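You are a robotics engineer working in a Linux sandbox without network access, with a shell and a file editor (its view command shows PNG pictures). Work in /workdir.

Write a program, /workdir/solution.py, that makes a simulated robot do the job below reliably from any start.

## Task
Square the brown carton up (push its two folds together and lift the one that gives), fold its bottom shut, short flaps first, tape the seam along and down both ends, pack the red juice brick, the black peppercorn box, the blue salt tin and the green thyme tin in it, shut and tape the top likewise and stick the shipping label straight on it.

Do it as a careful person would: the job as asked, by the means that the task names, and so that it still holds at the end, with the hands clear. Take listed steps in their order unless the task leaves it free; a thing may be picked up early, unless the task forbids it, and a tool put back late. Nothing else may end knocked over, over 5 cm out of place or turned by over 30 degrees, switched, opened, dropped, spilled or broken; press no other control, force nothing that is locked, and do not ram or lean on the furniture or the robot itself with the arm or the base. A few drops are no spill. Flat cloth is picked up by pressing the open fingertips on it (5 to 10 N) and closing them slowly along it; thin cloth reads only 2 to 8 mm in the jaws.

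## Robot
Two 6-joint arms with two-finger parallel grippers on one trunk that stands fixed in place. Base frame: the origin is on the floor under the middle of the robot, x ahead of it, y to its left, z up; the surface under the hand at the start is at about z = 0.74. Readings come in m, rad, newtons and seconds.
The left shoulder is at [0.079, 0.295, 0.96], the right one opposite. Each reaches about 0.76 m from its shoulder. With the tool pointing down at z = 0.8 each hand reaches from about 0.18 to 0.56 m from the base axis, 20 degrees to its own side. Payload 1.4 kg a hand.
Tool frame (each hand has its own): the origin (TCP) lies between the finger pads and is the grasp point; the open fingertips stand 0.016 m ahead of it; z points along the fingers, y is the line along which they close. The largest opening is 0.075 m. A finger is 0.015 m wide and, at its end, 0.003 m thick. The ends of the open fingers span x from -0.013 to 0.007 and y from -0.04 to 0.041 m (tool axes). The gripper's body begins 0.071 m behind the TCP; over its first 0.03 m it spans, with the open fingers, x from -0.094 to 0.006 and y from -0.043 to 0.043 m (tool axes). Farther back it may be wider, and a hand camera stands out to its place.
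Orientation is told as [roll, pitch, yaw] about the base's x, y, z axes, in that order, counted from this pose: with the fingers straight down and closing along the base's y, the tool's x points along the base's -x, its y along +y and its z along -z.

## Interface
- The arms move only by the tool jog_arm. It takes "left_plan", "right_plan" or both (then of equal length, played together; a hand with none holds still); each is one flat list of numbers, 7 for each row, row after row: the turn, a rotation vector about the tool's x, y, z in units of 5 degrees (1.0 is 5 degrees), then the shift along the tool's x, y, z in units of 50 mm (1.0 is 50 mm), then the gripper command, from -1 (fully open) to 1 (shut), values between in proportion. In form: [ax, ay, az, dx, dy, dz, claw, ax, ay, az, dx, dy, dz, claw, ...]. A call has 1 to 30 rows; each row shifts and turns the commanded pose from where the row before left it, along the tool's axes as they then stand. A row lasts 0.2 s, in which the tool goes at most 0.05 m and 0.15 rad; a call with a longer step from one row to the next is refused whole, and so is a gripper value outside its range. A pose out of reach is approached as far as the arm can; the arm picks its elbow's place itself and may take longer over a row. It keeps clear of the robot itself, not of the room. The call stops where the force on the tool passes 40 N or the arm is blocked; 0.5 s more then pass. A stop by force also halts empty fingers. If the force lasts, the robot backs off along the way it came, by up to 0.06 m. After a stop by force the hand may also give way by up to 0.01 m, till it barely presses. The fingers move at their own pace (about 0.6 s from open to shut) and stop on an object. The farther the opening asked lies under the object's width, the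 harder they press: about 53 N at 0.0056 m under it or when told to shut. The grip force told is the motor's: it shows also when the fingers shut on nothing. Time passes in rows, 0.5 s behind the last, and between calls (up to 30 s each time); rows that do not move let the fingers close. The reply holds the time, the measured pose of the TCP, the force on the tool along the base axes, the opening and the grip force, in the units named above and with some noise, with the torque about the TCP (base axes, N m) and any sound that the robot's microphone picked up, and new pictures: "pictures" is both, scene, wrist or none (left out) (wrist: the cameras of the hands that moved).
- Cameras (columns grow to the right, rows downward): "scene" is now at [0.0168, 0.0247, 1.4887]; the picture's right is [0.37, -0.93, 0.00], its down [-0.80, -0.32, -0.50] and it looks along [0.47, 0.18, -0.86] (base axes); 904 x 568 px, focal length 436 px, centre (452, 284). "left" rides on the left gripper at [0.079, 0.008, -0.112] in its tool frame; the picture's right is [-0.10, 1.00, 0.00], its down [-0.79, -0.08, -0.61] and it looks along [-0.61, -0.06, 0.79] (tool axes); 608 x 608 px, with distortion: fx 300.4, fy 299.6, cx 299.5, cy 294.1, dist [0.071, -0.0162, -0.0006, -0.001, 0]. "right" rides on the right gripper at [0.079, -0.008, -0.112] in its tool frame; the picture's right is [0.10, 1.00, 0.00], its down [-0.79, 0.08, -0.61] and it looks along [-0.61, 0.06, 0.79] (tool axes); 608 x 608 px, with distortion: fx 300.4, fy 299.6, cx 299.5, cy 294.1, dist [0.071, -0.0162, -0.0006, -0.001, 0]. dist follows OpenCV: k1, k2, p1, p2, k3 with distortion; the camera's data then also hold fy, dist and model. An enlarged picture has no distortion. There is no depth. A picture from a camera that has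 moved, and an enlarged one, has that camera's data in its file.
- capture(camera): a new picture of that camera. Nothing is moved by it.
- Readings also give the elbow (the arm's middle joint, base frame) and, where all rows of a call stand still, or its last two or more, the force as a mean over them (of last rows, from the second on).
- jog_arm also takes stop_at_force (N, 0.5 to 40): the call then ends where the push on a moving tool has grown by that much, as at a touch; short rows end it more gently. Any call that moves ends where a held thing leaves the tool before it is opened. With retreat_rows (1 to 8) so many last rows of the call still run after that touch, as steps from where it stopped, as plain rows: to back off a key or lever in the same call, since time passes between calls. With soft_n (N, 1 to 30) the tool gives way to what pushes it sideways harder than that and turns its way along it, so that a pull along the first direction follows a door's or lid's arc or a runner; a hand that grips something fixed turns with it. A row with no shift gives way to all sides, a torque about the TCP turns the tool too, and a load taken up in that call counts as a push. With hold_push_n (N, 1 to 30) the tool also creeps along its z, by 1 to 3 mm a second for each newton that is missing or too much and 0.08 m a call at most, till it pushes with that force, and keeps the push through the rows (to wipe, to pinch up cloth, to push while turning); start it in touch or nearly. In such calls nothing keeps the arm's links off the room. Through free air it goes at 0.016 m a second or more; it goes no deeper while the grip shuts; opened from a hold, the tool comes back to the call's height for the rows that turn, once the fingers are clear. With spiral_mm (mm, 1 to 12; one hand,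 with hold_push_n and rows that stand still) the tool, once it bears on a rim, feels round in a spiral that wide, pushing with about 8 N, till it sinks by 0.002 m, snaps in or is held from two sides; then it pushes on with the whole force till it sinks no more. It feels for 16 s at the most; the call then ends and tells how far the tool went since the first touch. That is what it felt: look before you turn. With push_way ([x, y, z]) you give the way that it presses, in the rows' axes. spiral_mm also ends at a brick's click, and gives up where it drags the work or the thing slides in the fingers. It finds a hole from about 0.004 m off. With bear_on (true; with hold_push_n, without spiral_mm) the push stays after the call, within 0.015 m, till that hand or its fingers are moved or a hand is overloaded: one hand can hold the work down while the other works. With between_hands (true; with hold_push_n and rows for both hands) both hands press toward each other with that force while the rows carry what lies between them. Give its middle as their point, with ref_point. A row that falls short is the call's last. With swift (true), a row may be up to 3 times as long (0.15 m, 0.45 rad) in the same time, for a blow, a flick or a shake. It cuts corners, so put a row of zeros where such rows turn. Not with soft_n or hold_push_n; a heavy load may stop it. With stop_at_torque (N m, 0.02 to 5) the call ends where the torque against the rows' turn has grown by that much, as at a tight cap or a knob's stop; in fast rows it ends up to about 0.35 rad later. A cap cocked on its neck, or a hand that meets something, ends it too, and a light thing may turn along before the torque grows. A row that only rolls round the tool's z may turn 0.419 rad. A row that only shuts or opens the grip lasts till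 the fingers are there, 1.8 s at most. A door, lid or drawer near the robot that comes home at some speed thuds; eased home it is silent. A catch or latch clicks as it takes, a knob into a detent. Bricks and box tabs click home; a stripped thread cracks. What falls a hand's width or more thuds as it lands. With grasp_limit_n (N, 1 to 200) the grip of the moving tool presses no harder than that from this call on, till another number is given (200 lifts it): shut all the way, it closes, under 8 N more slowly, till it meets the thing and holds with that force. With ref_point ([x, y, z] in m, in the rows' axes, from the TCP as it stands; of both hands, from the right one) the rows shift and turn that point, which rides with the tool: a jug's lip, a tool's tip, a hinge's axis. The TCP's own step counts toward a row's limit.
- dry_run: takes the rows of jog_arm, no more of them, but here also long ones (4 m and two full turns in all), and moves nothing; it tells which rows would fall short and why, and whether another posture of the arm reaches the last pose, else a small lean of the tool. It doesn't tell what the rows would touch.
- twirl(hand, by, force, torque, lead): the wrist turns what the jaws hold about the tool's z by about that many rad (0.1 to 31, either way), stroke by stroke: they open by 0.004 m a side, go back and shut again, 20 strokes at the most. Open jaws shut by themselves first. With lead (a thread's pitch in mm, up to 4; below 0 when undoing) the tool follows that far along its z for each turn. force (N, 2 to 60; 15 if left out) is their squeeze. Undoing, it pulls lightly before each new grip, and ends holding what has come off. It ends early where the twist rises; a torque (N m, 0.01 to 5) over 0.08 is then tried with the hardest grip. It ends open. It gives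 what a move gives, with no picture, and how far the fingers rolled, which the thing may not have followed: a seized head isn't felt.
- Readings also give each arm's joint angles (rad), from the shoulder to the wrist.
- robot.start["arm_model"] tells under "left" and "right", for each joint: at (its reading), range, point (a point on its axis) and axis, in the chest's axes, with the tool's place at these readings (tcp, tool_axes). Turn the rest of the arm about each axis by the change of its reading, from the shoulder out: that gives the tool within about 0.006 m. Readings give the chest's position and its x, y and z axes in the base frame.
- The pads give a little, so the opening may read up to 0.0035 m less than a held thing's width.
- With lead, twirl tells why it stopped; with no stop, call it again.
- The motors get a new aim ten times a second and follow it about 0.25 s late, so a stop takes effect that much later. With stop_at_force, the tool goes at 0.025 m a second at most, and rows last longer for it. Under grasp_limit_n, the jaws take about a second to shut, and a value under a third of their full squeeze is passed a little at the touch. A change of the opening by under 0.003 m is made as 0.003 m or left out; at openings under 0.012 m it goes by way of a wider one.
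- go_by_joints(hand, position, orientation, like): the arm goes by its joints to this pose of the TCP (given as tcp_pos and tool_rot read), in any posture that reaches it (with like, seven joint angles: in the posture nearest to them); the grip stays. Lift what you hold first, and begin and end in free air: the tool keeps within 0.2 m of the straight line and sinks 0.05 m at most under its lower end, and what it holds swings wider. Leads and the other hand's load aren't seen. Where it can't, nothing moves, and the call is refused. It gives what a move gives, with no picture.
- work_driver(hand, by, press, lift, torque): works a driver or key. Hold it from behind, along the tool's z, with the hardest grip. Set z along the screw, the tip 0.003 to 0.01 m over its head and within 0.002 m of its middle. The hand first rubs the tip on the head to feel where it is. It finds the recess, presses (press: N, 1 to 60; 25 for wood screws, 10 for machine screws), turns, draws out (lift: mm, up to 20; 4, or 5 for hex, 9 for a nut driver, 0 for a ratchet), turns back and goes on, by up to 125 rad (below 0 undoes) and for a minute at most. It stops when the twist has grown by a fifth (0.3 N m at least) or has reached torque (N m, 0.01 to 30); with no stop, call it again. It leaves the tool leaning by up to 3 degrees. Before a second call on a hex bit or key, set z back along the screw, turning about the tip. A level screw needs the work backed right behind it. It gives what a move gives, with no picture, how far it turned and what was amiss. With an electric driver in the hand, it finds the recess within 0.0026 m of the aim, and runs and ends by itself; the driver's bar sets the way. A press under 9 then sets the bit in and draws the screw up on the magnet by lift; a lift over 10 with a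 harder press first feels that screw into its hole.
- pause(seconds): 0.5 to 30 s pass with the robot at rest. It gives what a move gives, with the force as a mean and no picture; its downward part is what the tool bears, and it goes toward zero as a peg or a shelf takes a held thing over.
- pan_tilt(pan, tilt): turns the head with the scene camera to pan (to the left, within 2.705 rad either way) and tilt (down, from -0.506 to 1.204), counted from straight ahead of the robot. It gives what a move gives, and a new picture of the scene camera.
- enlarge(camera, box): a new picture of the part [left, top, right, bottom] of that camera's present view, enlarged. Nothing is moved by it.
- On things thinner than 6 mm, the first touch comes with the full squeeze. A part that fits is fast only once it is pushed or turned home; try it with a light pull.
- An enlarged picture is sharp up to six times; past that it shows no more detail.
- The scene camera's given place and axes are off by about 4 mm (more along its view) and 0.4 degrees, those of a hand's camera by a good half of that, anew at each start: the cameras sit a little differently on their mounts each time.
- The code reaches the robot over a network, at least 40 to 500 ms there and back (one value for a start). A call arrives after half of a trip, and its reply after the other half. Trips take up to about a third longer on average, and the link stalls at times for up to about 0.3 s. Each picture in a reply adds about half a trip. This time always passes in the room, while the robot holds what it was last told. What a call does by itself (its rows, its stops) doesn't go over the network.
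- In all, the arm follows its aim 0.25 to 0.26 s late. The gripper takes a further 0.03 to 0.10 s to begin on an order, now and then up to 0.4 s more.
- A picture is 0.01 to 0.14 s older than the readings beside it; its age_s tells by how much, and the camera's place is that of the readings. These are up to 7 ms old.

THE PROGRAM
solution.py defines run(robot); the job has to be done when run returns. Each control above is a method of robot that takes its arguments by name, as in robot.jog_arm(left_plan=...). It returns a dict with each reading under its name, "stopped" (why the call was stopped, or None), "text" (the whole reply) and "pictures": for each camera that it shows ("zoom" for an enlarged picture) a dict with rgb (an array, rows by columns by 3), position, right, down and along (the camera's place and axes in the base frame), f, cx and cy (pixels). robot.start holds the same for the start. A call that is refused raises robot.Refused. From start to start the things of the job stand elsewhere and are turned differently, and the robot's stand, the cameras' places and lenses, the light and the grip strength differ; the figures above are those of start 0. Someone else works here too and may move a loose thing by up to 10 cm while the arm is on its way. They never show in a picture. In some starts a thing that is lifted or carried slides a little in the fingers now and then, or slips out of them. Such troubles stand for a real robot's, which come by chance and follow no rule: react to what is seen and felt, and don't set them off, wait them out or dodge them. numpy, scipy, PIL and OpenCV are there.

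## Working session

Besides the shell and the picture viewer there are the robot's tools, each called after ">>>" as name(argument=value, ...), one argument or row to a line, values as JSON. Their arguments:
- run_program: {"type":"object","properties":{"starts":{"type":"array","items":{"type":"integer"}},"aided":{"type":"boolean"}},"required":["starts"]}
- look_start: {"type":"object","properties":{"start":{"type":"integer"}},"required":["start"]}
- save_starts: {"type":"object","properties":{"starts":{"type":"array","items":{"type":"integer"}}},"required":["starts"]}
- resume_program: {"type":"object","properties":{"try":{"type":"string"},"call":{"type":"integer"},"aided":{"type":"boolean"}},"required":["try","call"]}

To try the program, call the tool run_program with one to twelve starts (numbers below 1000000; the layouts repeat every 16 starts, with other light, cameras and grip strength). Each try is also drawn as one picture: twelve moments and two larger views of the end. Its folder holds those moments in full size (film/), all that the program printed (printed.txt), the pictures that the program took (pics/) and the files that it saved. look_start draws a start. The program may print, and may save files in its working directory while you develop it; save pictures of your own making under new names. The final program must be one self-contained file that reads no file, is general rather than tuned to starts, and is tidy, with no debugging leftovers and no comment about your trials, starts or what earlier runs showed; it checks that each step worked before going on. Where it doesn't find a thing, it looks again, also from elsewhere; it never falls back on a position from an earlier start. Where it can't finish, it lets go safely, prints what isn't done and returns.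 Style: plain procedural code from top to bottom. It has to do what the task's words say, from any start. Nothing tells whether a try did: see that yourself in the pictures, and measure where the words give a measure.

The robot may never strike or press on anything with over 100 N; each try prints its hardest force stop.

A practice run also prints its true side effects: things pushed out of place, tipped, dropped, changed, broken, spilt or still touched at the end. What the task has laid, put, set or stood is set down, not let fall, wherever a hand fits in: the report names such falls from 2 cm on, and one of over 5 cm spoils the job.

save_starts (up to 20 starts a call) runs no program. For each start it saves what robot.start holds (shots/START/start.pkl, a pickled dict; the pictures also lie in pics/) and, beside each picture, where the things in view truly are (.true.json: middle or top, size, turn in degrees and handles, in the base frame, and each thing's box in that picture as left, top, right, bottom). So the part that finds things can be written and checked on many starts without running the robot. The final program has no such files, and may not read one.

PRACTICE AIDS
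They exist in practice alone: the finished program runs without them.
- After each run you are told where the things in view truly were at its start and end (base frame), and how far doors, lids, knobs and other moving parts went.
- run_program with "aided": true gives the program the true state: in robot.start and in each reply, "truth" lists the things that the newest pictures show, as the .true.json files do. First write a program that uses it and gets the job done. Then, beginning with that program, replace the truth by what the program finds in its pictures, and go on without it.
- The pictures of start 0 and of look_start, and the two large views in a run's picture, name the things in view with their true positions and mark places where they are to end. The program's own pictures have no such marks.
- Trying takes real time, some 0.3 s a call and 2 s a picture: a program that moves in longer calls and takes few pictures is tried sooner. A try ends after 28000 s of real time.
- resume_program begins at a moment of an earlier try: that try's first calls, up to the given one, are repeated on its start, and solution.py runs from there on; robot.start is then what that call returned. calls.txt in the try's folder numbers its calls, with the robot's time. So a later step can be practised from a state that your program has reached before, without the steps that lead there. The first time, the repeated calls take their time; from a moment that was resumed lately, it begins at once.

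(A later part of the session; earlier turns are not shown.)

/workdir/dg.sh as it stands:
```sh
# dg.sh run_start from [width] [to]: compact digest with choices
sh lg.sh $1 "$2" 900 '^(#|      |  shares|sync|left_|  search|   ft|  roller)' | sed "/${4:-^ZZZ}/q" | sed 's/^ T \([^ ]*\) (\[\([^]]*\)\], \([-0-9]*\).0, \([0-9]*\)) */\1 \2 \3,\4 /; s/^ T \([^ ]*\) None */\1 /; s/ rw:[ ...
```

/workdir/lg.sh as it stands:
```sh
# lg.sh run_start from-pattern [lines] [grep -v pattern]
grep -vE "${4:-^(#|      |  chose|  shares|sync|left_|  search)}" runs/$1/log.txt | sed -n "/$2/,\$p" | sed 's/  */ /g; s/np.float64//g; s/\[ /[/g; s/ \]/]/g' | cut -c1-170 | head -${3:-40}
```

>>> run_program(
  starts=[16,17,20,21,30,22],
  aided=true,
)

```text
start 16: the program ran to its end; ended at 487 s after 282 calls; force stops 0; side effects: none; picture: runs/096_start16/film.png
truly, at the start (base frame, m): brown carton middle [0.449, -0.025, 0.742], turned -124.0 degrees; red juice brick middle [0.367, 0.168, 0.758], turned -97.0 degrees; brown carton inside top [0.41, 0.001, 0.818], turned -124.0 degrees; black peppercorn box middle [0.488, 0.368, 0.755], turned 29.0 degrees; blue salt tin middle [0.378, 0.344, 0.76], turned 135.0 degrees; green thyme tin middle [0.45, 0.18, 0.759], turned -50.0 degrees; shipping label middle [0.592, 0.208, 0.815], turned -95.0 degrees; brown carton back bottom flap middle [0.289, -0.098, 0.751], turned to 0.0 degrees (shut 90.0, open 0.0); brown carton right bottom flap middle [0.276, -0.125, 0.744], turned to -0.0 degrees (shut 90.0, open 0.0); brown carton front bottom flap middle [0.373, 0.026, 0.742], turned to 0.0 degrees (shut 90.0, open 0.0); brown carton left bottom flap middle [0.394, 0.049, 0.748], turned to 0.0 degrees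 (shut 90.0, open 0.0); brown carton back wall middle [0.365, -0.149, 0.751], turned to 178.0 degrees (shut 90.0, open 0.0); brown carton left wall middle [0.466, 0.0, 0.748], turned to 2.0 degrees (shut 90.0, open 0.0); brown carton back top flap middle [0.441, -0.2, 0.751], turned to 0.0 degrees (shut 90.0, open 0.0); brown carton front top flap middle [0.525, -0.076, 0.742], turned to 0.0 degrees (shut 90.0, open 0.0); brown carton left top flap middle [0.538, -0.049, 0.748], turned to 0.0 degrees (shut 90.0, open 0.0)
truly, at the end (base frame, m): brown carton middle [0.353, -0.042, 0.865], turned -24.0 degrees; red juice brick middle [0.367, 0.168, 0.758], turned -97.0 degrees; brown carton inside top [0.379, 0.016, 0.929], turned -24.0 degrees; black peppercorn box middle [0.488, 0.368, 0.755], turned 29.0 degrees; blue salt tin middle [0.378, 0.344, 0.76], turned 135.0 degrees; green thyme tin middle [0.45, 0.18, 0.759], turned -50.0 degrees; shipping label middle [0.592, 0.208, 0.815], turned -95.0 degrees; brown carton front bottom flap middle [0.344, -0.062, 0.954], turned to -1.0 degrees (shut 90.0, open 0.0); brown carton left bottom flap middle [0.286, 0.046, 0.968], turned to 0.1 degrees (shut 90.0, open 0.0); brown carton right bottom flap middle [0.482, -0.041, 0.968], turned to -0.0 degrees (shut 90.0, open 0.0); brown carton back bottom flap middle [0.436, 0.095, 0.984], turned to -50.9 degrees (shut 90.0, open 0.0); purple shallot pot middle [0.3, -0.57, 0.76], turned 90.0 degrees; blue thyme pot middle [0.375, -0.57, 0.76], turned 90.0 degrees
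truly, parts that move: brown carton back bottom flap turns from 90 (shut) to 0 (open) degrees: 0 at the start, -88.2 to 0.5 on the way, -50.9 at the end; brown carton right bottom flap turns from 90 (shut) to 0 (open) degrees: -0 at the start, -0 to 0.1 on the way, -0 at the end; brown carton front bottom flap turns from 90 (shut) to 0 (open) degrees: 0 at the start, -5.6 to 0.1 on the way, -1 at the end; brown carton left bottom flap turns from 90 (shut) to 0 (open) degrees: 0 at the start, 0 to 0.1 on the way, 0.1 at the end; brown carton back wall turns from 90 (shut) to 0 (open) degrees: 178 at the start, 45 to 178 on the way, 97.9 at the end; brown carton left wall turns from 90 (shut) to 0 (open) degrees: 2 at the start, 2 to 135 on the way, 82.1 at the end; brown carton back top flap turns from 90 (shut) to 0 (open) degrees: 0 at the start, -3.6 to 0.3 on the way, -0.5 at the end; brown carton front top flap turns from 90 (shut) to 0 (open) degrees: 0 at the start, 0 to 4 on the way, 1.4 at the end
Stopped, as the check after it failed. Not done: standing it bottom up, folding the bottom, taping the bottom, turning the carton over, packing, folding the top, taping the top, sticking the label on, putting the gun back.

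start 17: the program ran to its end; ended at 733 s after 465 calls; force stops 0; side effects: none; picture: runs/096_start17/film.png
truly, at the start (base frame, m): brown carton middle [0.413, 0.04, 0.742], turned -105.0 degrees; red juice brick middle [0.348, 0.387, 0.758], turned 56.0 degrees; brown carton inside top [0.368, 0.053, 0.818], turned -105.0 degrees; black peppercorn box middle [0.453, 0.229, 0.755], turned -18.0 degrees; blue salt tin middle [0.536, 0.399, 0.76], turned -25.0 degrees; green thyme tin middle [0.343, 0.261, 0.759], turned 39.0 degrees; shipping label middle [0.557, 0.246, 0.815], turned -96.0 degrees; brown carton back bottom flap middle [0.286, -0.081, 0.751], turned to 0.0 degrees (shut 90.0, open 0.0); brown carton front bottom flap middle [0.325, 0.064, 0.742], turned to 0.0 degrees (shut 90.0, open 0.0); brown carton left bottom flap middle [0.337, 0.092, 0.748], turned to 0.0 degrees (shut 90.0, open 0.0); brown carton back wall middle [0.375, -0.104, 0.751], turned to 178.0 degrees (shut 90.0, open 0.0); brown carton left wall middle [0.421, 0.07, 0.748], turned to 2.0 degrees (shut 90.0, open 0.0); brown carton back top flap middle [0.463, -0.128, 0.751], turned to 0.0 degrees (shut 90.0, open 0.0); brown carton front top flap middle [0.502, 0.017, 0.742], turned to 0.0 degrees (shut 90.0, open 0.0); brown carton left top flap middle [0.506, 0.047, 0.748], turned to 0.0 degrees (shut 90.0, open 0.0); label feeder middle [0.583, 0.244, 0.777], turned -96.0 degrees
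truly, at the end (base frame, m): brown carton middle [0.408, -0.075, 0.869], turned -18.0 degrees; red juice brick middle [0.348, 0.387, 0.758], turned 56.0 degrees; brown carton inside top [0.432, -0.001, 0.916], turned -18.0 degrees; black peppercorn box middle [0.453, 0.229, 0.755], turned -18.0 degrees; blue salt tin middle [0.536, 0.399, 0.76], turned -25.0 degrees; green thyme tin middle [0.343, 0.261, 0.759], turned 39.0 degrees; shipping label middle [0.557, 0.246, 0.815], turned -96.0 degrees; brown carton front bottom flap middle [0.412, -0.061, 0.958], turned to 20.7 degrees (shut 90.0, open 0.0); red tape gun middle [0.256, -0.428, 0.769], turned 26.0 degrees; brown carton back bottom flap middle [0.45, 0.053, 0.954], turned to 31.3 degrees (shut 90.0, open 0.0); brown carton left bottom flap middle [0.367, 0.02, 0.921], turned to 84.6 degrees (shut 90.0, open 0.0); purple shallot pot middle [0.3, -0.52, 0.76], turned 90.0 degrees; blue thyme pot middle [0.375, -0.52, 0.76], turned 90.0 degrees; brown carton back wall middle [0.456, 0.071, 0.868], turned to 90.1 degrees (shut 90.0, open 0.0); brown carton left wall middle [0.33, 0.032, 0.869], turned to 89.9 degrees (shut 90.0, open 0.0)
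truly, parts that move: brown carton back bottom flap turns from 90 (shut) to 0 (open) degrees: 0 at the start, -87.6 to 75.6 on the way, 31.3 at the end; brown carton front bottom flap turns from 90 (shut) to 0 (open) degrees: 0 at the start, -1.2 to 48.3 on the way, 20.7 at the end; brown carton left bottom flap turns from 90 (shut) to 0 (open) degrees: 0 at the start, -0.2 to 100.5 on the way, 84.6 at the end; brown carton back wall turns from 90 (shut) to 0 (open) degrees: 178 at the start, 45 to 178 on the way, 90.1 at the end; brown carton left wall turns from 90 (shut) to 0 (open) degrees: 2 at the start, 2 to 135 on the way, 89.9 at the end; brown carton back top flap turns from 90 (shut) to 0 (open) degrees: 0 at the start, -0.7 to 2.3 on the way, 0.6 at the end; brown carton front top flap turns from 90 (shut) to 0 (open) degrees: 0 at the start, -1.4 to 2.4 on the way, 1.1 at the end; brown carton left top flap turns from 90 (shut) to 0 (open) degrees: 0 at the start, -0.7 to 0 on the way, -0.6 at the end
Stopped, as the check after it failed. Not done: folding the bottom, taping the bottom, turning the carton over, packing, folding the top, taping the top, sticking the label on, putting the gun back.

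start 20: the program ran to its end; ended at 587 s after 392 calls; force stops 0; side effects: none; picture: runs/096_start20/film.png
truly, at the start (base frame, m): brown carton middle [0.459, 0.059, 0.742], turned -111.0 degrees; red juice brick middle [0.337, 0.388, 0.758], turned 155.0 degrees; brown carton inside top [0.415, 0.075, 0.818], turned -111.0 degrees; black peppercorn box middle [0.408, 0.307, 0.755], turned 179.0 degrees; blue salt tin middle [0.515, 0.23, 0.76], turned -92.0 degrees; green thyme tin middle [0.543, 0.374, 0.759], turned 81.0 degrees; shipping label middle [0.619, 0.225, 0.815], turned -108.0 degrees; brown carton back bottom flap middle [0.32, -0.049, 0.751], turned to 0.0 degrees (shut 90.0, open 0.0); brown carton back wall middle [0.406, -0.081, 0.751], turned to 178.0 degrees (shut 90.0, open 0.0); brown carton front bottom flap middle [0.374, 0.091, 0.742], turned to 0.0 degrees (shut 90.0, open 0.0); brown carton left bottom flap middle [0.389, 0.118, 0.748], turned to 0.0 degrees (shut 90.0, open 0.0); brown carton left wall middle [0.47, 0.087, 0.748], turned to 2.0 degrees (shut 90.0, open 0.0); brown carton back top flap middle [0.491, -0.114, 0.751], turned to 0.0 degrees (shut 90.0, open 0.0); brown carton front top flap middle [0.545, 0.026, 0.742], turned to 0.0 degrees (shut 90.0, open 0.0); brown carton left top flap middle [0.552, 0.055, 0.748], turned to 0.0 degrees (shut 90.0, open 0.0); red tape gun middle [0.481, -0.293, 0.769], turned 13.0 degrees
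truly, at the end (base frame, m): brown carton middle [0.371, -0.039, 0.869], turned -33.0 degrees; red juice brick middle [0.337, 0.388, 0.758], turned 155.0 degrees; brown carton inside top [0.412, 0.026, 0.916], turned -33.0 degrees; black peppercorn box middle [0.408, 0.307, 0.755], turned 179.0 degrees; blue salt tin middle [0.515, 0.23, 0.76], turned -92.0 degrees; green thyme tin middle [0.543, 0.374, 0.759], turned 81.0 degrees; shipping label middle [0.619, 0.225, 0.815], turned -108.0 degrees; brown carton back bottom flap middle [0.449, 0.083, 0.959], turned to 14.6 degrees (shut 90.0, open 0.0); red tape gun middle [0.306, -0.426, 0.769], turned 30.0 degrees; brown carton left bottom flap middle [0.354, 0.064, 0.925], turned to 78.9 degrees (shut 90.0, open 0.0); brown carton front bottom flap middle [0.373, -0.036, 0.96], turned to 5.1 degrees (shut 90.0, open 0.0); brown carton left wall middle [0.322, 0.084, 0.869], turned to 89.9 degrees (shut 90.0, open 0.0); purple shallot pot middle [0.35, -0.52, 0.76], turned 90.0 degrees; brown carton back wall middle [0.454, 0.091, 0.869], turned to 90.1 degrees (shut 90.0, open 0.0); blue thyme pot middle [0.425, -0.52, 0.76], turned 90.0 degrees; green chives pot middle [0.35, -0.595, 0.76], turned 90.0 degrees
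truly, parts that move: brown carton back bottom flap turns from 90 (shut) to 0 (open) degrees: 0 at the start, -88.1 to 65.7 on the way, 14.6 at the end; brown carton back wall turns from 90 (shut) to 0 (open) degrees: 178 at the start, 45 to 178 on the way, 90.1 at the end; brown carton front bottom flap turns from 90 (shut) to 0 (open) degrees: 0 at the start, -4.8 to 17.1 on the way, 5.1 at the end; brown carton left bottom flap turns from 90 (shut) to 0 (open) degrees: 0 at the start, 0 to 106.1 on the way, 78.9 at the end; brown carton left wall turns from 90 (shut) to 0 (open) degrees: 2 at the start, 2 to 135 on the way, 89.9 at the end; brown carton back top flap turns from 90 (shut) to 0 (open) degrees: 0 at the start, -0.3 to 2.4 on the way, 1 at the end; brown carton front top flap turns from 90 (shut) to 0 (open) degrees: 0 at the start, -1.1 to 2.9 on the way, 1.1 at the end; brown carton left top flap turns from 90 (shut) to 0 (open) degrees: 0 at the start, -2.8 to 0 on the way, -1.3 at the end
Stopped, as the flap is not in the hand. Not done: folding the bottom, taping the bottom, turning the carton over, packing, folding the top, taping the top, sticking the label on, putting the gun back.

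start 21: the program ran to its end; ended at 688 s after 417 calls; force stops 0; side effects: none; picture: runs/096_start21/film.png
truly, at the start (base frame, m): brown carton middle [0.355, 0.0, 0.742], turned -90.0 degrees; red juice brick middle [0.269, 0.156, 0.758], turned -179.0 degrees; brown carton inside top [0.308, 0.0, 0.818], turned -90.0 degrees; black peppercorn box middle [0.411, 0.278, 0.755], turned 103.0 degrees; blue salt tin middle [0.408, 0.142, 0.76], turned 12.0 degrees; green thyme tin middle [0.258, 0.366, 0.759], turned -17.0 degrees; shipping label middle [0.5, 0.2, 0.815], turned -90.0 degrees; brown carton front bottom flap middle [0.264, 0.0, 0.742], turned to 0.0 degrees (shut 90.0, open 0.0); brown carton left bottom flap middle [0.268, 0.03, 0.748], turned to 0.0 degrees (shut 90.0, open 0.0); brown carton back bottom flap middle [0.264, -0.15, 0.751], turned to 0.0 degrees (shut 90.0, open 0.0); brown carton left wall middle [0.355, 0.03, 0.748], turned to 2.0 degrees (shut 90.0, open 0.0); brown carton back wall middle [0.355, -0.15, 0.751], turned to 178.0 degrees (shut 90.0, open 0.0); brown carton left top flap middle [0.442, 0.03, 0.748], turned to 0.0 degrees (shut 90.0, open 0.0); brown carton front top flap middle [0.446, 0.0, 0.742], turned to 0.0 degrees (shut 90.0, open 0.0); brown carton back top flap middle [0.446, -0.15, 0.751], turned to 0.0 degrees (shut 90.0, open 0.0); label feeder middle [0.526, 0.2, 0.777], turned -90.0 degrees
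truly, at the end (base frame, m): brown carton middle [0.386, -0.024, 0.869], turned -26.0 degrees; red juice brick middle [0.269, 0.156, 0.758], turned -179.0 degrees; brown carton inside top [0.419, 0.045, 0.916], turned -26.0 degrees; black peppercorn box middle [0.411, 0.278, 0.755], turned 103.0 degrees; blue salt tin middle [0.241, -0.145, 0.76], turned -156.0 degrees; green thyme tin middle [0.258, 0.366, 0.759], turned -17.0 degrees; shipping label middle [0.5, 0.2, 0.815], turned -90.0 degrees; brown carton back bottom flap middle [0.448, 0.104, 0.959], turned to 17.4 degrees (shut 90.0, open 0.0); brown carton left bottom flap middle [0.357, 0.075, 0.925], turned to 80.6 degrees (shut 90.0, open 0.0); red tape gun middle [0.168, -0.481, 0.769], turned 15.0 degrees; brown carton left wall middle [0.323, 0.092, 0.869], turned to 89.9 degrees (shut 90.0, open 0.0); brown carton front bottom flap middle [0.388, -0.019, 0.96], turned to 8.9 degrees (shut 90.0, open 0.0); brown carton back wall middle [0.453, 0.114, 0.869], turned to 90.1 degrees (shut 90.0, open 0.0); blue thyme pot middle [0.325, -0.57, 0.76], turned 90.0 degrees; purple shallot pot middle [0.25, -0.57, 0.76], turned 90.0 degrees
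truly, parts that move: brown carton front bottom flap turns from 90 (shut) to 0 (open) degrees: 0 at the start, -2.1 to 23 on the way, 8.9 at the end; brown carton left bottom flap turns from 90 (shut) to 0 (open) degrees: 0 at the start, 0 to 99.7 on the way, 80.6 at the end; brown carton back bottom flap turns from 90 (shut) to 0 (open) degrees: 0 at the start, -87.2 to 67.4 on the way, 17.4 at the end; brown carton left wall turns from 90 (shut) to 0 (open) degrees: 2 at the start, 2 to 135 on the way, 89.9 at the end; brown carton back wall turns from 90 (shut) to 0 (open) degrees: 178 at the start, 45 to 178 on the way, 90.1 at the end; brown carton left top flap turns from 90 (shut) to 0 (open) degrees: 0 at the start, -0.8 to 0 on the way, -0.7 at the end; brown carton front top flap turns from 90 (shut) to 0 (open) degrees: 0 at the start, -0.3 to 4.2 on the way, 0.7 at the end; brown carton back top flap turns from 90 (shut) to 0 (open) degrees: 0 at the start, -0.9 to 2.5 on the way, 1.1 at the end
Stopped, as the flap is not in the hand. Not done: folding the bottom, taping the bottom, turning the carton over, packing, folding the top, taping the top, sticking the label on, putting the gun back.

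start 30: the program ran to its end; ended at 750 s after 420 calls; force stops 0; side effects: none; picture: runs/096_start30/film.png
truly, at the start (base frame, m): brown carton middle [0.507, 0.003, 0.742], turned -91.0 degrees; red juice brick middle [0.378, 0.316, 0.758], turned 0.0 degrees; brown carton inside top [0.46, 0.004, 0.818], turned -91.0 degrees; black peppercorn box middle [0.57, 0.316, 0.755], turned -2.0 degrees; blue salt tin middle [0.445, 0.172, 0.76], turned -84.0 degrees; green thyme tin middle [0.563, 0.22, 0.759], turned -60.0 degrees; shipping label middle [0.651, 0.18, 0.815], turned -87.0 degrees; brown carton front bottom flap middle [0.416, 0.005, 0.742], turned to 0.0 degrees (shut 90.0, open 0.0); brown carton back bottom flap middle [0.414, -0.145, 0.751], turned to 0.0 degrees (shut 90.0, open 0.0); brown carton left bottom flap middle [0.42, 0.035, 0.748], turned to 0.0 degrees (shut 90.0, open 0.0); brown carton right bottom flap middle [0.418, -0.176, 0.744], turned to -0.0 degrees (shut 90.0, open 0.0); brown carton left wall middle [0.508, 0.034, 0.748], turned to 2.0 degrees (shut 90.0, open 0.0); brown carton back wall middle [0.506, -0.146, 0.751], turned to 178.0 degrees (shut 90.0, open 0.0); brown carton left top flap middle [0.595, 0.033, 0.748], turned to 0.0 degrees (shut 90.0, open 0.0); label feeder middle [0.677, 0.182, 0.777], turned -87.0 degrees; brown carton front top flap middle [0.599, 0.002, 0.742], turned to 0.0 degrees (shut 90.0, open 0.0)
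truly, at the end (base frame, m): brown carton middle [0.392, -0.032, 0.869], turned -29.0 degrees; red juice brick middle [0.378, 0.316, 0.758], turned 0.0 degrees; brown carton inside top [0.43, 0.035, 0.916], turned -29.0 degrees; black peppercorn box middle [0.57, 0.316, 0.755], turned -2.0 degrees; blue salt tin middle [0.445, 0.172, 0.76], turned -84.0 degrees; green thyme tin middle [0.563, 0.22, 0.759], turned -60.0 degrees; shipping label middle [0.651, 0.18, 0.815], turned -87.0 degrees; red tape gun middle [0.35, -0.48, 0.769], turned 26.0 degrees; brown carton front bottom flap middle [0.394, -0.028, 0.96], turned to 5.9 degrees (shut 90.0, open 0.0); brown carton back bottom flap middle [0.462, 0.093, 0.959], turned to 15.7 degrees (shut 90.0, open 0.0); brown carton left bottom flap middle [0.369, 0.069, 0.925], turned to 79.7 degrees (shut 90.0, open 0.0); brown carton left wall middle [0.336, 0.087, 0.869], turned to 89.9 degrees (shut 90.0, open 0.0); purple shallot pot middle [0.4, -0.57, 0.76], turned 90.0 degrees
truly, parts that move: brown carton front bottom flap turns from 90 (shut) to 0 (open) degrees: 0 at the start, -1.8 to 19.2 on the way, 5.9 at the end; brown carton back bottom flap turns from 90 (shut) to 0 (open) degrees: 0 at the start, -87.9 to 65.9 on the way, 15.7 at the end; brown carton left bottom flap turns from 90 (shut) to 0 (open) degrees: 0 at the start, 0 to 101.1 on the way, 79.7 at the end; brown carton right bottom flap turns from 90 (shut) to 0 (open) degrees: -0 at the start, -0.1 to 99 on the way, 79.7 at the end; brown carton left wall turns from 90 (shut) to 0 (open) degrees: 2 at the start, 2 to 135 on the way, 89.9 at the end; brown carton back wall turns from 90 (shut) to 0 (open) degrees: 178 at the start, 45 to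 178 on the way, 90.1 at the end; brown carton left top flap turns from 90 (shut) to 0 (open) degrees: 0 at the start, -2.2 to 5.2 on the way, -1.4 at the end; brown carton front top flap turns from 90 (shut) to 0 (open) degrees: 0 at the start, -1.2 to 2 on the way, 1 at the end
Stopped, as the flap is not in the hand. Not done: folding the bottom, taping the bottom, turning the carton over, packing, folding the top, taping the top, sticking the label on, putting the gun back.

start 22: the program ran to its end; ended at 805 s after 511 calls; force stops 0; side effects: none; picture: runs/096_start22/film.png
truly, at the start (base frame, m): red juice brick middle [0.398, 0.269, 0.758], turned 2.0 degrees; brown carton inside top [0.458, 0.1, 0.818], turned -90.0 degrees; black peppercorn box middle [0.41, 0.37, 0.755], turned 0.0 degrees; blue salt tin middle [0.594, 0.443, 0.76], turned -133.0 degrees; green thyme tin middle [0.488, 0.39, 0.759], turned -179.0 degrees; shipping label middle [0.65, 0.3, 0.815], turned -90.0 degrees; brown carton back bottom flap middle [0.414, -0.05, 0.751], turned to 0.0 degrees (shut 90.0, open 0.0); brown carton right bottom flap middle [0.418, -0.08, 0.744], turned to -0.0 degrees (shut 90.0, open 0.0); brown carton front bottom flap middle [0.414, 0.1, 0.742], turned to 0.0 degrees (shut 90.0, open 0.0); brown carton left bottom flap middle [0.418, 0.13, 0.748], turned to 0.0 degrees (shut 90.0, open 0.0); brown carton back wall middle [0.505, -0.05, 0.751], turned to 178.0 degrees (shut 90.0, open 0.0); brown carton left wall middle [0.505, 0.13, 0.748], turned to 2.0 degrees (shut 90.0, open 0.0); brown carton back top flap middle [0.596, -0.05, 0.751], turned to 0.0 degrees (shut 90.0, open 0.0); brown carton front top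 flap middle [0.596, 0.1, 0.742], turned to 0.0 degrees (shut 90.0, open 0.0); brown carton left top flap middle [0.592, 0.13, 0.748], turned to 0.0 degrees (shut 90.0, open 0.0); red tape gun middle [0.554, -0.281, 0.769], turned 10.0 degrees
truly, at the end (base frame, m): brown carton middle [0.412, -0.053, 0.869], turned -15.0 degrees; red juice brick middle [0.398, 0.269, 0.758], turned 2.0 degrees; brown carton inside top [0.431, 0.021, 0.916], turned -15.0 degrees; black peppercorn box middle [0.41, 0.37, 0.755], turned 0.0 degrees; blue salt tin middle [0.594, 0.443, 0.76], turned -133.0 degrees; green thyme tin middle [0.488, 0.39, 0.759], turned -179.0 degrees; shipping label middle [0.65, 0.3, 0.815], turned -90.0 degrees; brown carton back bottom flap middle [0.445, 0.075, 0.954], turned to 32.7 degrees (shut 90.0, open 0.0); brown carton front bottom flap middle [0.415, -0.041, 0.958], turned to 20.3 degrees (shut 90.0, open 0.0); purple shallot pot middle [0.4, -0.47, 0.76], turned 90.0 degrees; brown carton left bottom flap middle [0.365, 0.038, 0.921], turned to 84.9 degrees (shut 90.0, open 0.0); green chives pot middle [0.4, -0.545, 0.76], turned 90.0 degrees; brown carton back wall middle [0.45, 0.095, 0.869], turned to 90.1 degrees (shut 90.0, open 0.0); blue thyme pot middle [0.475, -0.47, 0.76], turned 90.0 degrees; brown carton left wall middle [0.328, 0.048, 0.869], turned to 89.9 degrees (shut 90.0, open 0.0)
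truly, parts that move: brown carton back bottom flap turns from 90 (shut) to 0 (open) degrees: 0 at the start, -87.8 to 75.3 on the way, 32.7 at the end; brown carton right bottom flap turns from 90 (shut) to 0 (open) degrees: -0 at the start, -0 to 101.7 on the way, 84.9 at the end; brown carton front bottom flap turns from 90 (shut) to 0 (open) degrees: 0 at the start, -2.7 to 47.9 on the way, 20.3 at the end; brown carton left bottom flap turns from 90 (shut) to 0 (open) degrees: 0 at the start, 0 to 111.5 on the way, 84.9 at the end; brown carton back wall turns from 90 (shut) to 0 (open) degrees: 178 at the start, 45 to 178 on the way, 90.1 at the end; brown carton left wall turns from 90 (shut) to 0 (open) degrees: 2 at the start, 2 to 135 on the way, 89.9 at the end; brown carton back top flap turns from 90 (shut) to 0 (open) degrees: 0 at the start, -0.7 to 1.9 on the way, 1.4 at the end; brown carton front top flap turns from 90 (shut) to 0 (open) degrees: 0 at the start, 0 to 21.7 on the way, 6.9 at the end
Stopped, as the check after it failed. Not done: folding the bottom, taping the bottom, turning the carton over, packing, folding the top, taping the top, sticking the label on, putting the gun back.
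```

```bash
cd /workdir && sh dg.sh 096_start17 'MARK creased0' 4500; echo; sh dg.sh 096_start21 'MARK creased0' 3000
```

```text
MARK creased0 312|STEP placed_step 312 512| chose right [(-15,0),-20.0,.034,90] .004 {}| chose left [(45,45),0,.012,-90] .008 {}| chose left [70,-.088,-90,0] .012 {}|fold .386,-.118,.869 -21,90 b:-44 l:49 lw:88 r:49|fold .39,-.121,.869 -21,90 b:-44 l:63 lw:87 r:55|fold .39,-.121,.869 -21,90 b:-44 l:84 lw:87 r:60|fold .39,-.121,.869 -21,90 b:-44 l:100 lw:87 r:74|fold .39,-.121,.869 -21,90 b:-44 l:100 lw:87 r:85|fold .39,-.121,.869 -21,90 b:-44 l:100 lw:87 r:91|held .39,-.121,.869 -21,90 b:-44 l:96 lw:88 r:94| M .83 K [.418 -.051 .869] 160.0 skew 86.8 [[-1,86,33,86],[6,-1,1,1]]|MARK locked0 348|STEP placed_step 348 566| chose left [-45,0,90,0] .012 {}| chose right [-70,0,90,0] .0 {'carton': (.0,5)}|press .4,-.081,.869 -22,90 b:28 f:28 l:84 lw:90 r:84|press .4,-.083,.869 -22,90 b:28 f:24 l:84 lw:90 r:84|press .398,-.086,.869 -22,89 b:28 f:18 l:84 lw:90 r:84|press .398,-.087,.869 -22,88 b:28 f:18 l:84 lw:90 r:84|press .398,-.087,.869 -22,88 b:28 f:18 l:84 lw:90 r:84| M .77 K [.434 -.01 .869] 159.2 skew 89.4 [[19,86,27,85],[2,0,-3,1]]|STEP placed_step 370 596|STEP <lambda> 370 596| chose left [1,45,0,-1] .012 {}| chose right [1,30,.05,1] .012 {}| chose left [1,-15,.05,-1] -1.0137 {'reach': (-.14,0,[-.2,.9,2.1,-1.7,-1.5,-1.8]),'carton': (-.014,8)}| chose right [-1,15,0,1] -.0044 {'reach': (.08,10,[-.0,.6,2.4,-1.2,1.5,1.3]),'carton': (-.004,8)}| chose left [-1,45,0,1] .012 {}| chose right [-1,45,0,1] .012 {}| chose left [-1,30,0,-1] -.0032 {'carton': (-.003,8)}| chose right [1,0,0,1] -.0051 {'carton': (-.005,9)}| move left [.42 -.045 .869] 160 .6|down .393,-.117,.869 -20,90 b:28 f:18 l:84 lw:90 r:84| M .82 K [.419 -.044 .869] 160.5 skew 89.4 [[18,86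,28,85],[3,-1,-3,1]]| chose left [-30,0,90,0] .012 {}| chose right [-70,0,90,0] -.0 {'carton': (-.0,5)}|press .41,-.063,.869 -19,90 b:32 f:27 l:85 lw:90 r:85|press .41,-.063,.869 -19,90 b:32 f:18 l:85 lw:90 r:85|press .409,-.067,.869 -19,88 b:31 f:12 l:85 lw:90 r:85| M .79 K [.433 . .869] 161.2 skew 89.4 [[18,86,30,85],[1,0,-2,1]]|STEP placed_step 401 642|STEP <lambda> 401 642| chose left [1,45,0,-1] .012 {}| chose right [1,30,.05,1] .012 {}| chose left [1,-15,.05,-1] -1.0129 {'reach': (-.13,0,[-.2,.8,2.2,-1.7,-1.5,-1.7]),'carton': (-.014,8)}| chose right [-1,15,0,1] -.0045 {'reach': (.08,10,[-.0,.6,2.4,-1.2,1.5,1.3]),'carton': (-.005,8)}| chose left [-1,45,0,1] .012 {}| chose right [-1,45,0,1] .012 {}| chose left [-1,30,0,-1] -.004 {'carton': (-.004,8)}| chose right [1,0,0,1] -.0052 {'carton': (-.005,1)}| move left [.42 -.045 .869] 160 .6|down .395,-.118,.869 -20,90 b:30 f:18 l:84 lw:90 r:85| M .81 K [.421 -.045 .869] 160.5 skew 89.4 [[18,86,30,85],[2,-1,-10,1]]| chose left [-30,0,90,0] .012 {}| chose right [-70,0,90,0] -.0 {'carton': (-.0,5)}|press .405,-.097,.869 -18,90 b:37 f:37 l:86 lw:90 r:86|press .409,-.073,.869 -20,90 b:32 f:23 l:85 lw:90 r:85|press .409,-.071,.869 -20,90 b:32 f:13 l:85 lw:90 r:85| M .79 K [.435 -.003 .869] 161.0 skew 89.3 [[21,86,30,84],[1,0,-2,1]]|STEP placed_step 432 686|STEP <lambda> 432 686| chose left [1,45,0,-1] .012 {}| chose right [1,30,.05,1] .012 {}| chose left [1,-15,.05,-1] -1.011 {'reach': (-.11,0,[-.2,.8,2.1,-1.6,-1.5,-1.7]),'carton': (-.014,8)}| chose right [-1,15,0,1] -.0052 {'reach': (.08,10,[-.0,.6,2.4,-1.2,1.5,1.3]),'carton': (-.005,1)}| chose left [-1,45,0,1] .012 {}| chose right [-1,45,0,1] .012 {}| chose left [-1,30,0,-1] -.0044 {'carton': (-.004,8)}| chose right [1,0,0,1] -.0045 {'carton': (-.005,1)}| move left [.42 -.045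 .869] 160 .6|down .393,-.118,.869 -20,90 b:31 f:21 l:84 lw:90 r:85| M .82 K [.419 -.045 .869] 160.5 skew 89.5 [[21,86,30,84],[2,-1,-10,1]]| chose left [-30,0,90,0] .012 {}| chose right [-70,0,90,0] -.0 {'carton': (-.0,5)}|press .401,-.097,.869 -19,90 b:37 f:38 l:86 lw:90 r:86|press .401,-.096,.869 -19,90 b:34 f:34 l:85 lw:90 r:85|press .408,-.07,.869 -18,90 b:32 f:14 l:85 lw:90 r:85| M .79 K [.431 -.001 .869] 162.0 skew 89.4 [[21,86,30,84],[2,0,-2,1]]|TROUBLE the check after it failed|FAILED folding the bottom the check after it failed|


MARK creased0 278|STEP placed_step 278 490| chose right [(0,0),-20.0,.034,90] .004 {}| chose left [(45,45),0,.012,-90] .008 {}| chose left [70,-.088,-90,2] .0118 {'carton': (.012,10)}|fold .362,-.05,.869 -26,90 b:-44 l:51 lw:87 r:47|fold .363,-.056,.869 -29,90 b:-44 f:-2 l:60 lw:86 r:63|fold .364,-.058,.869 -29,90 b:-44 l:78 lw:87 r:69|fold .365,-.059,.869 -29,90 b:-44 l:98 lw:87 r:80|fold .365,-.059,.869 -29,90 b:-44 l:99 lw:87 r:91|fold .365,-.058,.869 -29,90 b:-44 l:99 lw:87 r:98|held .365,-.058,.869 -29,90 b:-44 l:99 lw:88 r:98| M .83 K [.398 -.001 .869] 155.4 skew 86.9 [[-1,86,25,86],[1,-8,0,1]]|MARK locked0 314|STEP placed_step 314 544| chose left [-30,0,90,0] .012 {}| chose right [-70,-.088,90,0] -.02 {'reach': (.02,5,[.9,1.0,.8,1.5,-1.4,.8]),'carton': (-.02,5)}|TROUBLE the flap is not in the hand| chose left [1,0] .005 {}| M .83 K [.411 .039 .869] 156.2 skew 89.4 [[3,86,16,86],[1,-9,0,1]]|STEP placed_step 331 564|STEP <lambda> 331 564| chose left [1,45,0,-1] .012 {}| chose right [1,30,.05,1] .012 {}| chose left [1,0,.05,1] -1.072 {'reach': (-.72,10,[-.1,1.1,1.4,2.3,-1.2,-1.5]),'carton': (-.015,2),'label': (.004,10)}| chose right [-1,30,.025,-1] -.0074 {'reach': (.04,9,[.5,.6,2.6,-1.5,1.2,-1.7]),'carton': (-.007,1)}| chose left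 [-1,45,0,1] .012 {}| chose right [-1,45,.025,1] .012 {}| chose left [-1,30,0,-1] -.0067 {'carton': (-.007,2)}| chose right [1,-15,0,1] -.0048 {'reach': (.03,10,[.1,.8,2.2,-1.5,1.3,1.7]),'carton': (-.005,1)}| move left [.405 .015 .869] 155 .55|down .374,-.056,.869 -24,90 b:16 f:2 l:80 lw:90 r:80| M .82 K [.405 .015 .869] 155.8 skew 89.4 [[2,86,16,85],[1,-10,1,1]]| chose left [-60,.088,90,0] .0062 {'carton': (.006,6),'self': (.01,8)}| chose right [-70,-.088,90,0] -1.0082 {'reach': (-.08,5,[.9,1.1,.6,1.6,-1.4,.7]),'carton': (-.02,4)}|TROUBLE the flap is not in the hand| chose left [.3,1] .005 {}| M .82 K [.419 .044 .869] 152.0 skew 89.5 [[6,86,18,85],[1,-9,1,1]]|STEP placed_step 359 606|STEP <lambda> 359 606| chose left [1,45,0,-1] .012 {}| chose right [1,45,.05,1] -1.0101 {'reach': (-.1,0,[1.2,.7,1.1,1.6,-.8,-1.4])}| chose left [1,0,.05,1] -1.0814 {'reach': (-.81,0,[-.1,1.2,1.3,2.3,-1.1,-1.5]),'carton': (-.016,1),'label': (.003,1)}| chose right [-1,30,.025,-1] -.0084 {'reach': (.04,9,[.5,.6,2.6,-1.5,1.2,-1.7]),'carton': (-.008,1)}| chose left [-1,45,0,1] .012 {}| chose right [-1,60,.05,-1] .0082 {'reach': (.08,0,[1.1,.9,.6,1.4,-.5,-1.6])}| chose left [-1,30,0,-1] -.0062 {'reach': (.06,0,[-.0,.9,1.6,-.2,-1.5,-1.0]),'carton': (-.006,9)}| chose right [1,-15,0,1] -.0047 {'reach': (.02,10,[.1,.8,2.2,-1.5,1.3,1.7]),'carton': (-.005,9)}| move left [.405 .015 .869] 155 .73|down .373,-.055,.869 -25,90 b:17 f:5 l:81 lw:90 r:81| M .81 K [.404 .016 .869] 155.7 skew 89.4 [[5,86,18,85],[1,-10,1,1]]| chose left [-60,.088,90,0] .0058 {'carton': (.006,6),'self': (.01,8)}| chose right [-70,-.088,90,0] -1.0117 {'reach': (-.12,5,[.9,1.2,.5,1.7,-1.4,.8]),'carton': (-.02,4)}|TROUBLE the flap is not in the hand| chose left [.3,1] .005 {}| M
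```

```bash
cd /workdir && SKIP=fold sh dg.sh 096_start16 'BEGIN squaring' 3000; cat lg.sh
```

```text
BEGIN squaring the carton up 107 163| M .97 K [.406 -.086 .746] 54.8 skew 1.7 [[1,0,1,0],[0,-1,0,0]]|STEP open_carton 109 163| opening spot [.48 -.08] 8 1| chose right [-1,0,114,48] -.0678 {'self': (-.068,1)}| chose left [-.1,12,-30,180] .02 {}| chose left [-.098,-.064,42,-24,90] .008 {}| chose left [40,-45,-120,-.06] -.0056 {'carton': (-.005,1),'label': (-.006,1),'green thyme tin': (.0,1)}| chose right [array([. ,-.21,.]),0,40] .015 {}| chose left [array([. ,.065,.]),14,-40] .015 {}|dragged .462,-.076,.742 -91,0 | M .96 K [.462 -.15 .746] 89.0 skew 1.9 [[1,0,2,1],[1,-1,0,0]]| chose right [-1,-12,90,48] .0029 {'reach': (.09,1,[.6,.5,3.0,-1.0,-.6,-.9]),'self': (.003,1)}| chose left [-.07,26,-60,-135] .0111 {'reach': (.11,0,[-.8,1.2,.6,.9,-.1,-.5])}| chose left [-.108,-.07,42,-12,90] .008 {}| chose left [45,-90,-90,-.03] .008 {}| chose right [array([-.09,-.21,.]),0,40] .015 {}| chose left [array([. ,.065,.]),14,-40] .015 {}|dragged .483,-.083,.742 -83,0 | M .96 K [.492 -.157 .746] 97.2 skew 1.9 [[1,0,2,1],[1,-1,0,0]]| chose right [1,12,102,48] .0146 {'reach': (.15,11,[.5,.5,1.5,1.0,.2,1.9])}| chose left [-.07,26,-60,90] .02 {}| chose left [-.098,-.07,48,-24,90] .008 {}| chose left [45,-90,-90,-.03] .008 {}| chose right [1,12,102,48] .0146 {'reach': (.15,11,[.5,.5,1.5,1.0,.2,1.9])}| chose left [-.07,26,-60,90] .02 {}| chose left [-.098,-.07,48,-24,90] .008 {}| chose left [45,-90,-90,-.03] .008 {}|edge .483,-.083,.742 -83,0 | error [.0024 . -.0035]|flap .483,-.083,.742 -83,0 b:-5|flap .485,-.084,.742 -81,0 b:-14|flap .487,-.084,.742 -80,0 b:-26|flap .488,-.083,.742 -80,0 b:-39|flap .488,-.081,.742 -79,0 b:-35|pinched .497,-.081,.749 -79,3 b:-36|pinned .501,-.084,.745 -81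,2 b:-83|back .501,-.084,.742 -81,0 b:-85 lw:57|!! None| M .95 K [.512 -.123 .818] 97.3 skew 93.2 [[-1,0,-46,0],[1,0,0,1]]|MARK s3 217|BEGIN standing it bottom up 217 362|STEP <lambda> 217 362| chose left [1,75,0,-1] -1.01 {'reach': (-.1,0,[-1.3,1.5,1.8,-1.6,1.2,1.6]),'table': (-.046,1),'self': (-.052,0)}| chose right [1,60,.05,1] -1.0333 {'reach': (-.33,1,[1.0,1.4,2.0,-1.9,-1.4,-1.6]),'table': (-.046,0),'carton': (-.005,8),'self': (-.015,0)}| chose left [1,60,.05,1] .0118 {'reach': (.12,10,[-.4,.3,1.5,1.4,-.5,-1.5])}| chose right [1,90,.025,1] -1.0434 {'reach': (-.43,10,[1.0,1.0,.2,1.9,.0,-.2]),'self': (-.041,0)}| chose left [-1,45,0,1] .012 {}| chose right [-1,30,.05,-1] -1.109 {'reach': (-1.09,10,[1.3,1.4,.2,2.4,-.9,-1.5]),'carton': (-.016,7)}| chose left [-1,60,.05,-1] -1.1017 {'reach': (-1.02,5,[-.9,1.1,.2,1.6,.3,-1.5]),'carton': (-.001,7)}| chose right [1,105,0,-1] -1.0883 {'reach': (-.88,0,[.2,1.2,3.0,-2.4,-.1,-.0]),'table': (-.045,1),'carton': (-.007,10),'self': (-.049,0)}| move left [.405 -.005 .869] 155 .88|down .383,-.063,.865 -23,77 b:-70 btf:-2 lw:87| M .41 K [.405 -.005 .869] 155.0 skew 93.2 [[-1,0,-46,0],[1,0,0,1]]|STEP <lambda> 234 410| chose left [1,45,.025,-1] .012 {}| chose right [1,45,.025,-1] .012 {}| chose left [1,60,.05,1] .0118 {'reach': (.12,0,[-.4,.3,1.5,1.4,

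# lg.sh run_start from-pattern [lines] [grep -v pattern]
grep -vE "${4:-^(#|      |  chose|  shares|sync|left_|  search)}" runs/$1/log.txt | sed -n "/$2/,\$p" | sed 's/  */ /g; s/np.float64//g; s/\[ /[/g; s/ \]/]/g' | cut -c1-170 | head -${3:-40}
```

```bash
cd /workdir && sed -n '/MARK locked0/,/STEP placed_step 370/p' runs/096_start17/log.txt | sed 's/  */ /g; s/\[ /[/g; s/ \]/]/g' | cut -c1-150 | grep -v '^ l \[' | tail -42; sed -n '/T held/,/MARK locked0/p' runs/096_start17/log.txt | grep 'T turn' | cut -c1-100
```

```text
MARK locked0 348
STEP placed_step 348 566
 chose left [-45, 0, 90, 0] 0.012 {}
 chose right [-70, 0, 90, 0] 0.0 {'carton': ((0.0), 5)}
#349 t=570.5 l p=[0.3757 -0.1185 1.0206] F=[1.4 -0.5 -0.7] o=0.0396
#350 t=571.9 l p=[0.3852 -0.125 0.9869] F=[2.1 -0.9 -2.2] o=0.0396
#351 t=572.7 l p=[0.3868 -0.1236 0.9772] F=[2.2 -0.9 -2.2] o=0.0396
#352 t=573.6 l p=[0.3868 -0.1236 0.9772] F=[2.3 -0.8 -2.2] o=0.0396
#353 t=574.6 l p=[0.3877 -0.1229 0.9778] F=[2.2 -0.8 -2.3] o=0.0025
#354 t=576.3 l p=[0.3909 -0.1113 0.9749] F=[-0.1 -2.1 -6.8] o=0.0025
 T turn ([0.388, -0.124, 0.869], -21.0, 90) bbf:27 fbf:11 lbf:82 lw:89 rbf:86 rw:89
#355 t=577.9 l p=[0.3946 -0.0996 0.9715] F=[0.1 -2.4 -7.] o=0.0029
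 T turn ([0.389, -0.123, 0.869], -21.0, 90) bbf:22 fbf:23 lbf:82 lw:90 rbf:82 rw:90
#356 t=579.3 l p=[0.4028 -0.0868 0.9719] F=[0.7 -5.5 -8.5] o=0.0050
 T turn ([0.395, -0.116, 0.872], -19.0, 91) bbf:26 fbf:28 lbf:84 lw:90 rbf:84 rw:90
#357 t=580.8 l p=[0.4053 -0.0764 0.9748] F=[4.7 -14.4 -10.9] o=0.0029
 T turn ([0.388, -0.126, 0.89], -21.0, 99) bbf:27 fbf:41 lbf:86 lw:90 rbf:86 rw:90
#358 t=582.5 l p=[0.402 -0.0668 0.9406] F=[1.5 -1. -6.1] o=0.0180
 T press ([0.4, -0.081, 0.869], -22.0, 90) bbf:28 fbf:28 lbf:84 lw:90 rbf:84 rw:90
#359 t=584.1 l p=[0.4035 -0.0604 0.9368] F=[3.4 -1.3 -7.7] o=0.0281
 T press ([0.4, -0.083, 0.869], -22.0, 90) bbf:28 fbf:24 lbf:84 lw:90 rbf:84 rw:90
#360 t=585.7 l p=[0.4038 -0.0634 0.94] F=[5.7 -0.3 -9.7] o=0.0356
 T press ([0.398, -0.086, 0.869], -22.0, 89) bbf:28 fbf:18 lbf:84 lw:90 rbf:84 rw:90
#361 t=586.7 l p=[0.4041 -0.0635 0.9391] F=[5.6 -0.6 -12.5] o=0.0356
 T press ([0.398, -0.087, 0.869], -22.0, 88) bbf:28 fbf:18 lbf:84 lw:90 rbf:84 rw:90
#362 t=587.8 l p=[0.4034 -0.0633 0.9381] F=[5.8 -0.8 -15.4] o=0.0356
 T press ([0.398, -0.087, 0.869], -22.0, 88) bbf:28 fbf:18 lbf:84 lw:90 rbf:84 rw:90
#363 t=590.8 l p=[0.4074 -0.0712 0.9415] F=[-0.5 1.1 1.3] o=0.0353
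#364 t=592.6 l p=[0.4071 -0.0686 1.0027] F=[0.2 0.8 -0.5] o=0.0353
#365 t=595.6 l p=[0.3185 0.3788 1.1387] F=[-0.3 -0.4 -0.] o=0.0353
 shares [0.68 0.56]
 == measured 0.77 front wall err [-1. 1. -0.] K [0.434 -0.01 0.869] long axis 159.2 skew 89.4 [[19, 86, 27, 85], [2, 0, -3, 1]]
 T ([0.407, -0.082, 0.869], -21.0, 90) bbf:28 fbf:19 lbf:84 lw:90
STEP placed_step 370 596
   T turn ([0.39, -0.12, 0.869], -21.0, 90) bbf:-32 lbf:96 lw:87 rbf:94 rw:87
   T turn ([0.39, -0.12, 0.869], -21.0, 90) bbf:-18 lbf:95 lw:88 rbf:94 rw:88
   T turn ([0.39, -0.12, 0.869], -21.0, 90) bbf:-4 lbf:95 lw:87 rbf:94 rw:87
   T turn ([0.39, -0.12, 0.869], -21.0, 90) bbf:10 lbf:95 lw:87 rbf:94 rw:87
   T turn ([0.39, -0.12, 0.869], -21.0, 90) bbf:25 lbf:95 lw:88 rbf:94 rw:88
   T turn ([0.39, -0.119, 0.869], -21.0, 90) bbf:40 lbf:95 lw:88 rbf:94 rw:88
   T turn ([0.39, -0.119, 0.869], -21.0, 90) bbf:53 lbf:95 lw:88 rbf:94 rw:88
   T turn ([0.39, -0.118, 0.869], -21.0, 90) bbf:67 btf:2 lbf:87 lw:87 rbf:89 rw:87
   T turn ([0.39, -0.118, 0.869], -21.0, 90) bbf:76 btf:2 lbf:88 lw:87 rbf:89 rw:87
   T turn ([0.389, -0.12, 0.869], -21.0, 90) bbf:68 lbf:87 lw:88 rbf:89
   T turn ([0.389, -0.121, 0.869], -21.0, 90) bbf:44 lbf:84 lw:88 rbf:88 rw:88
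```

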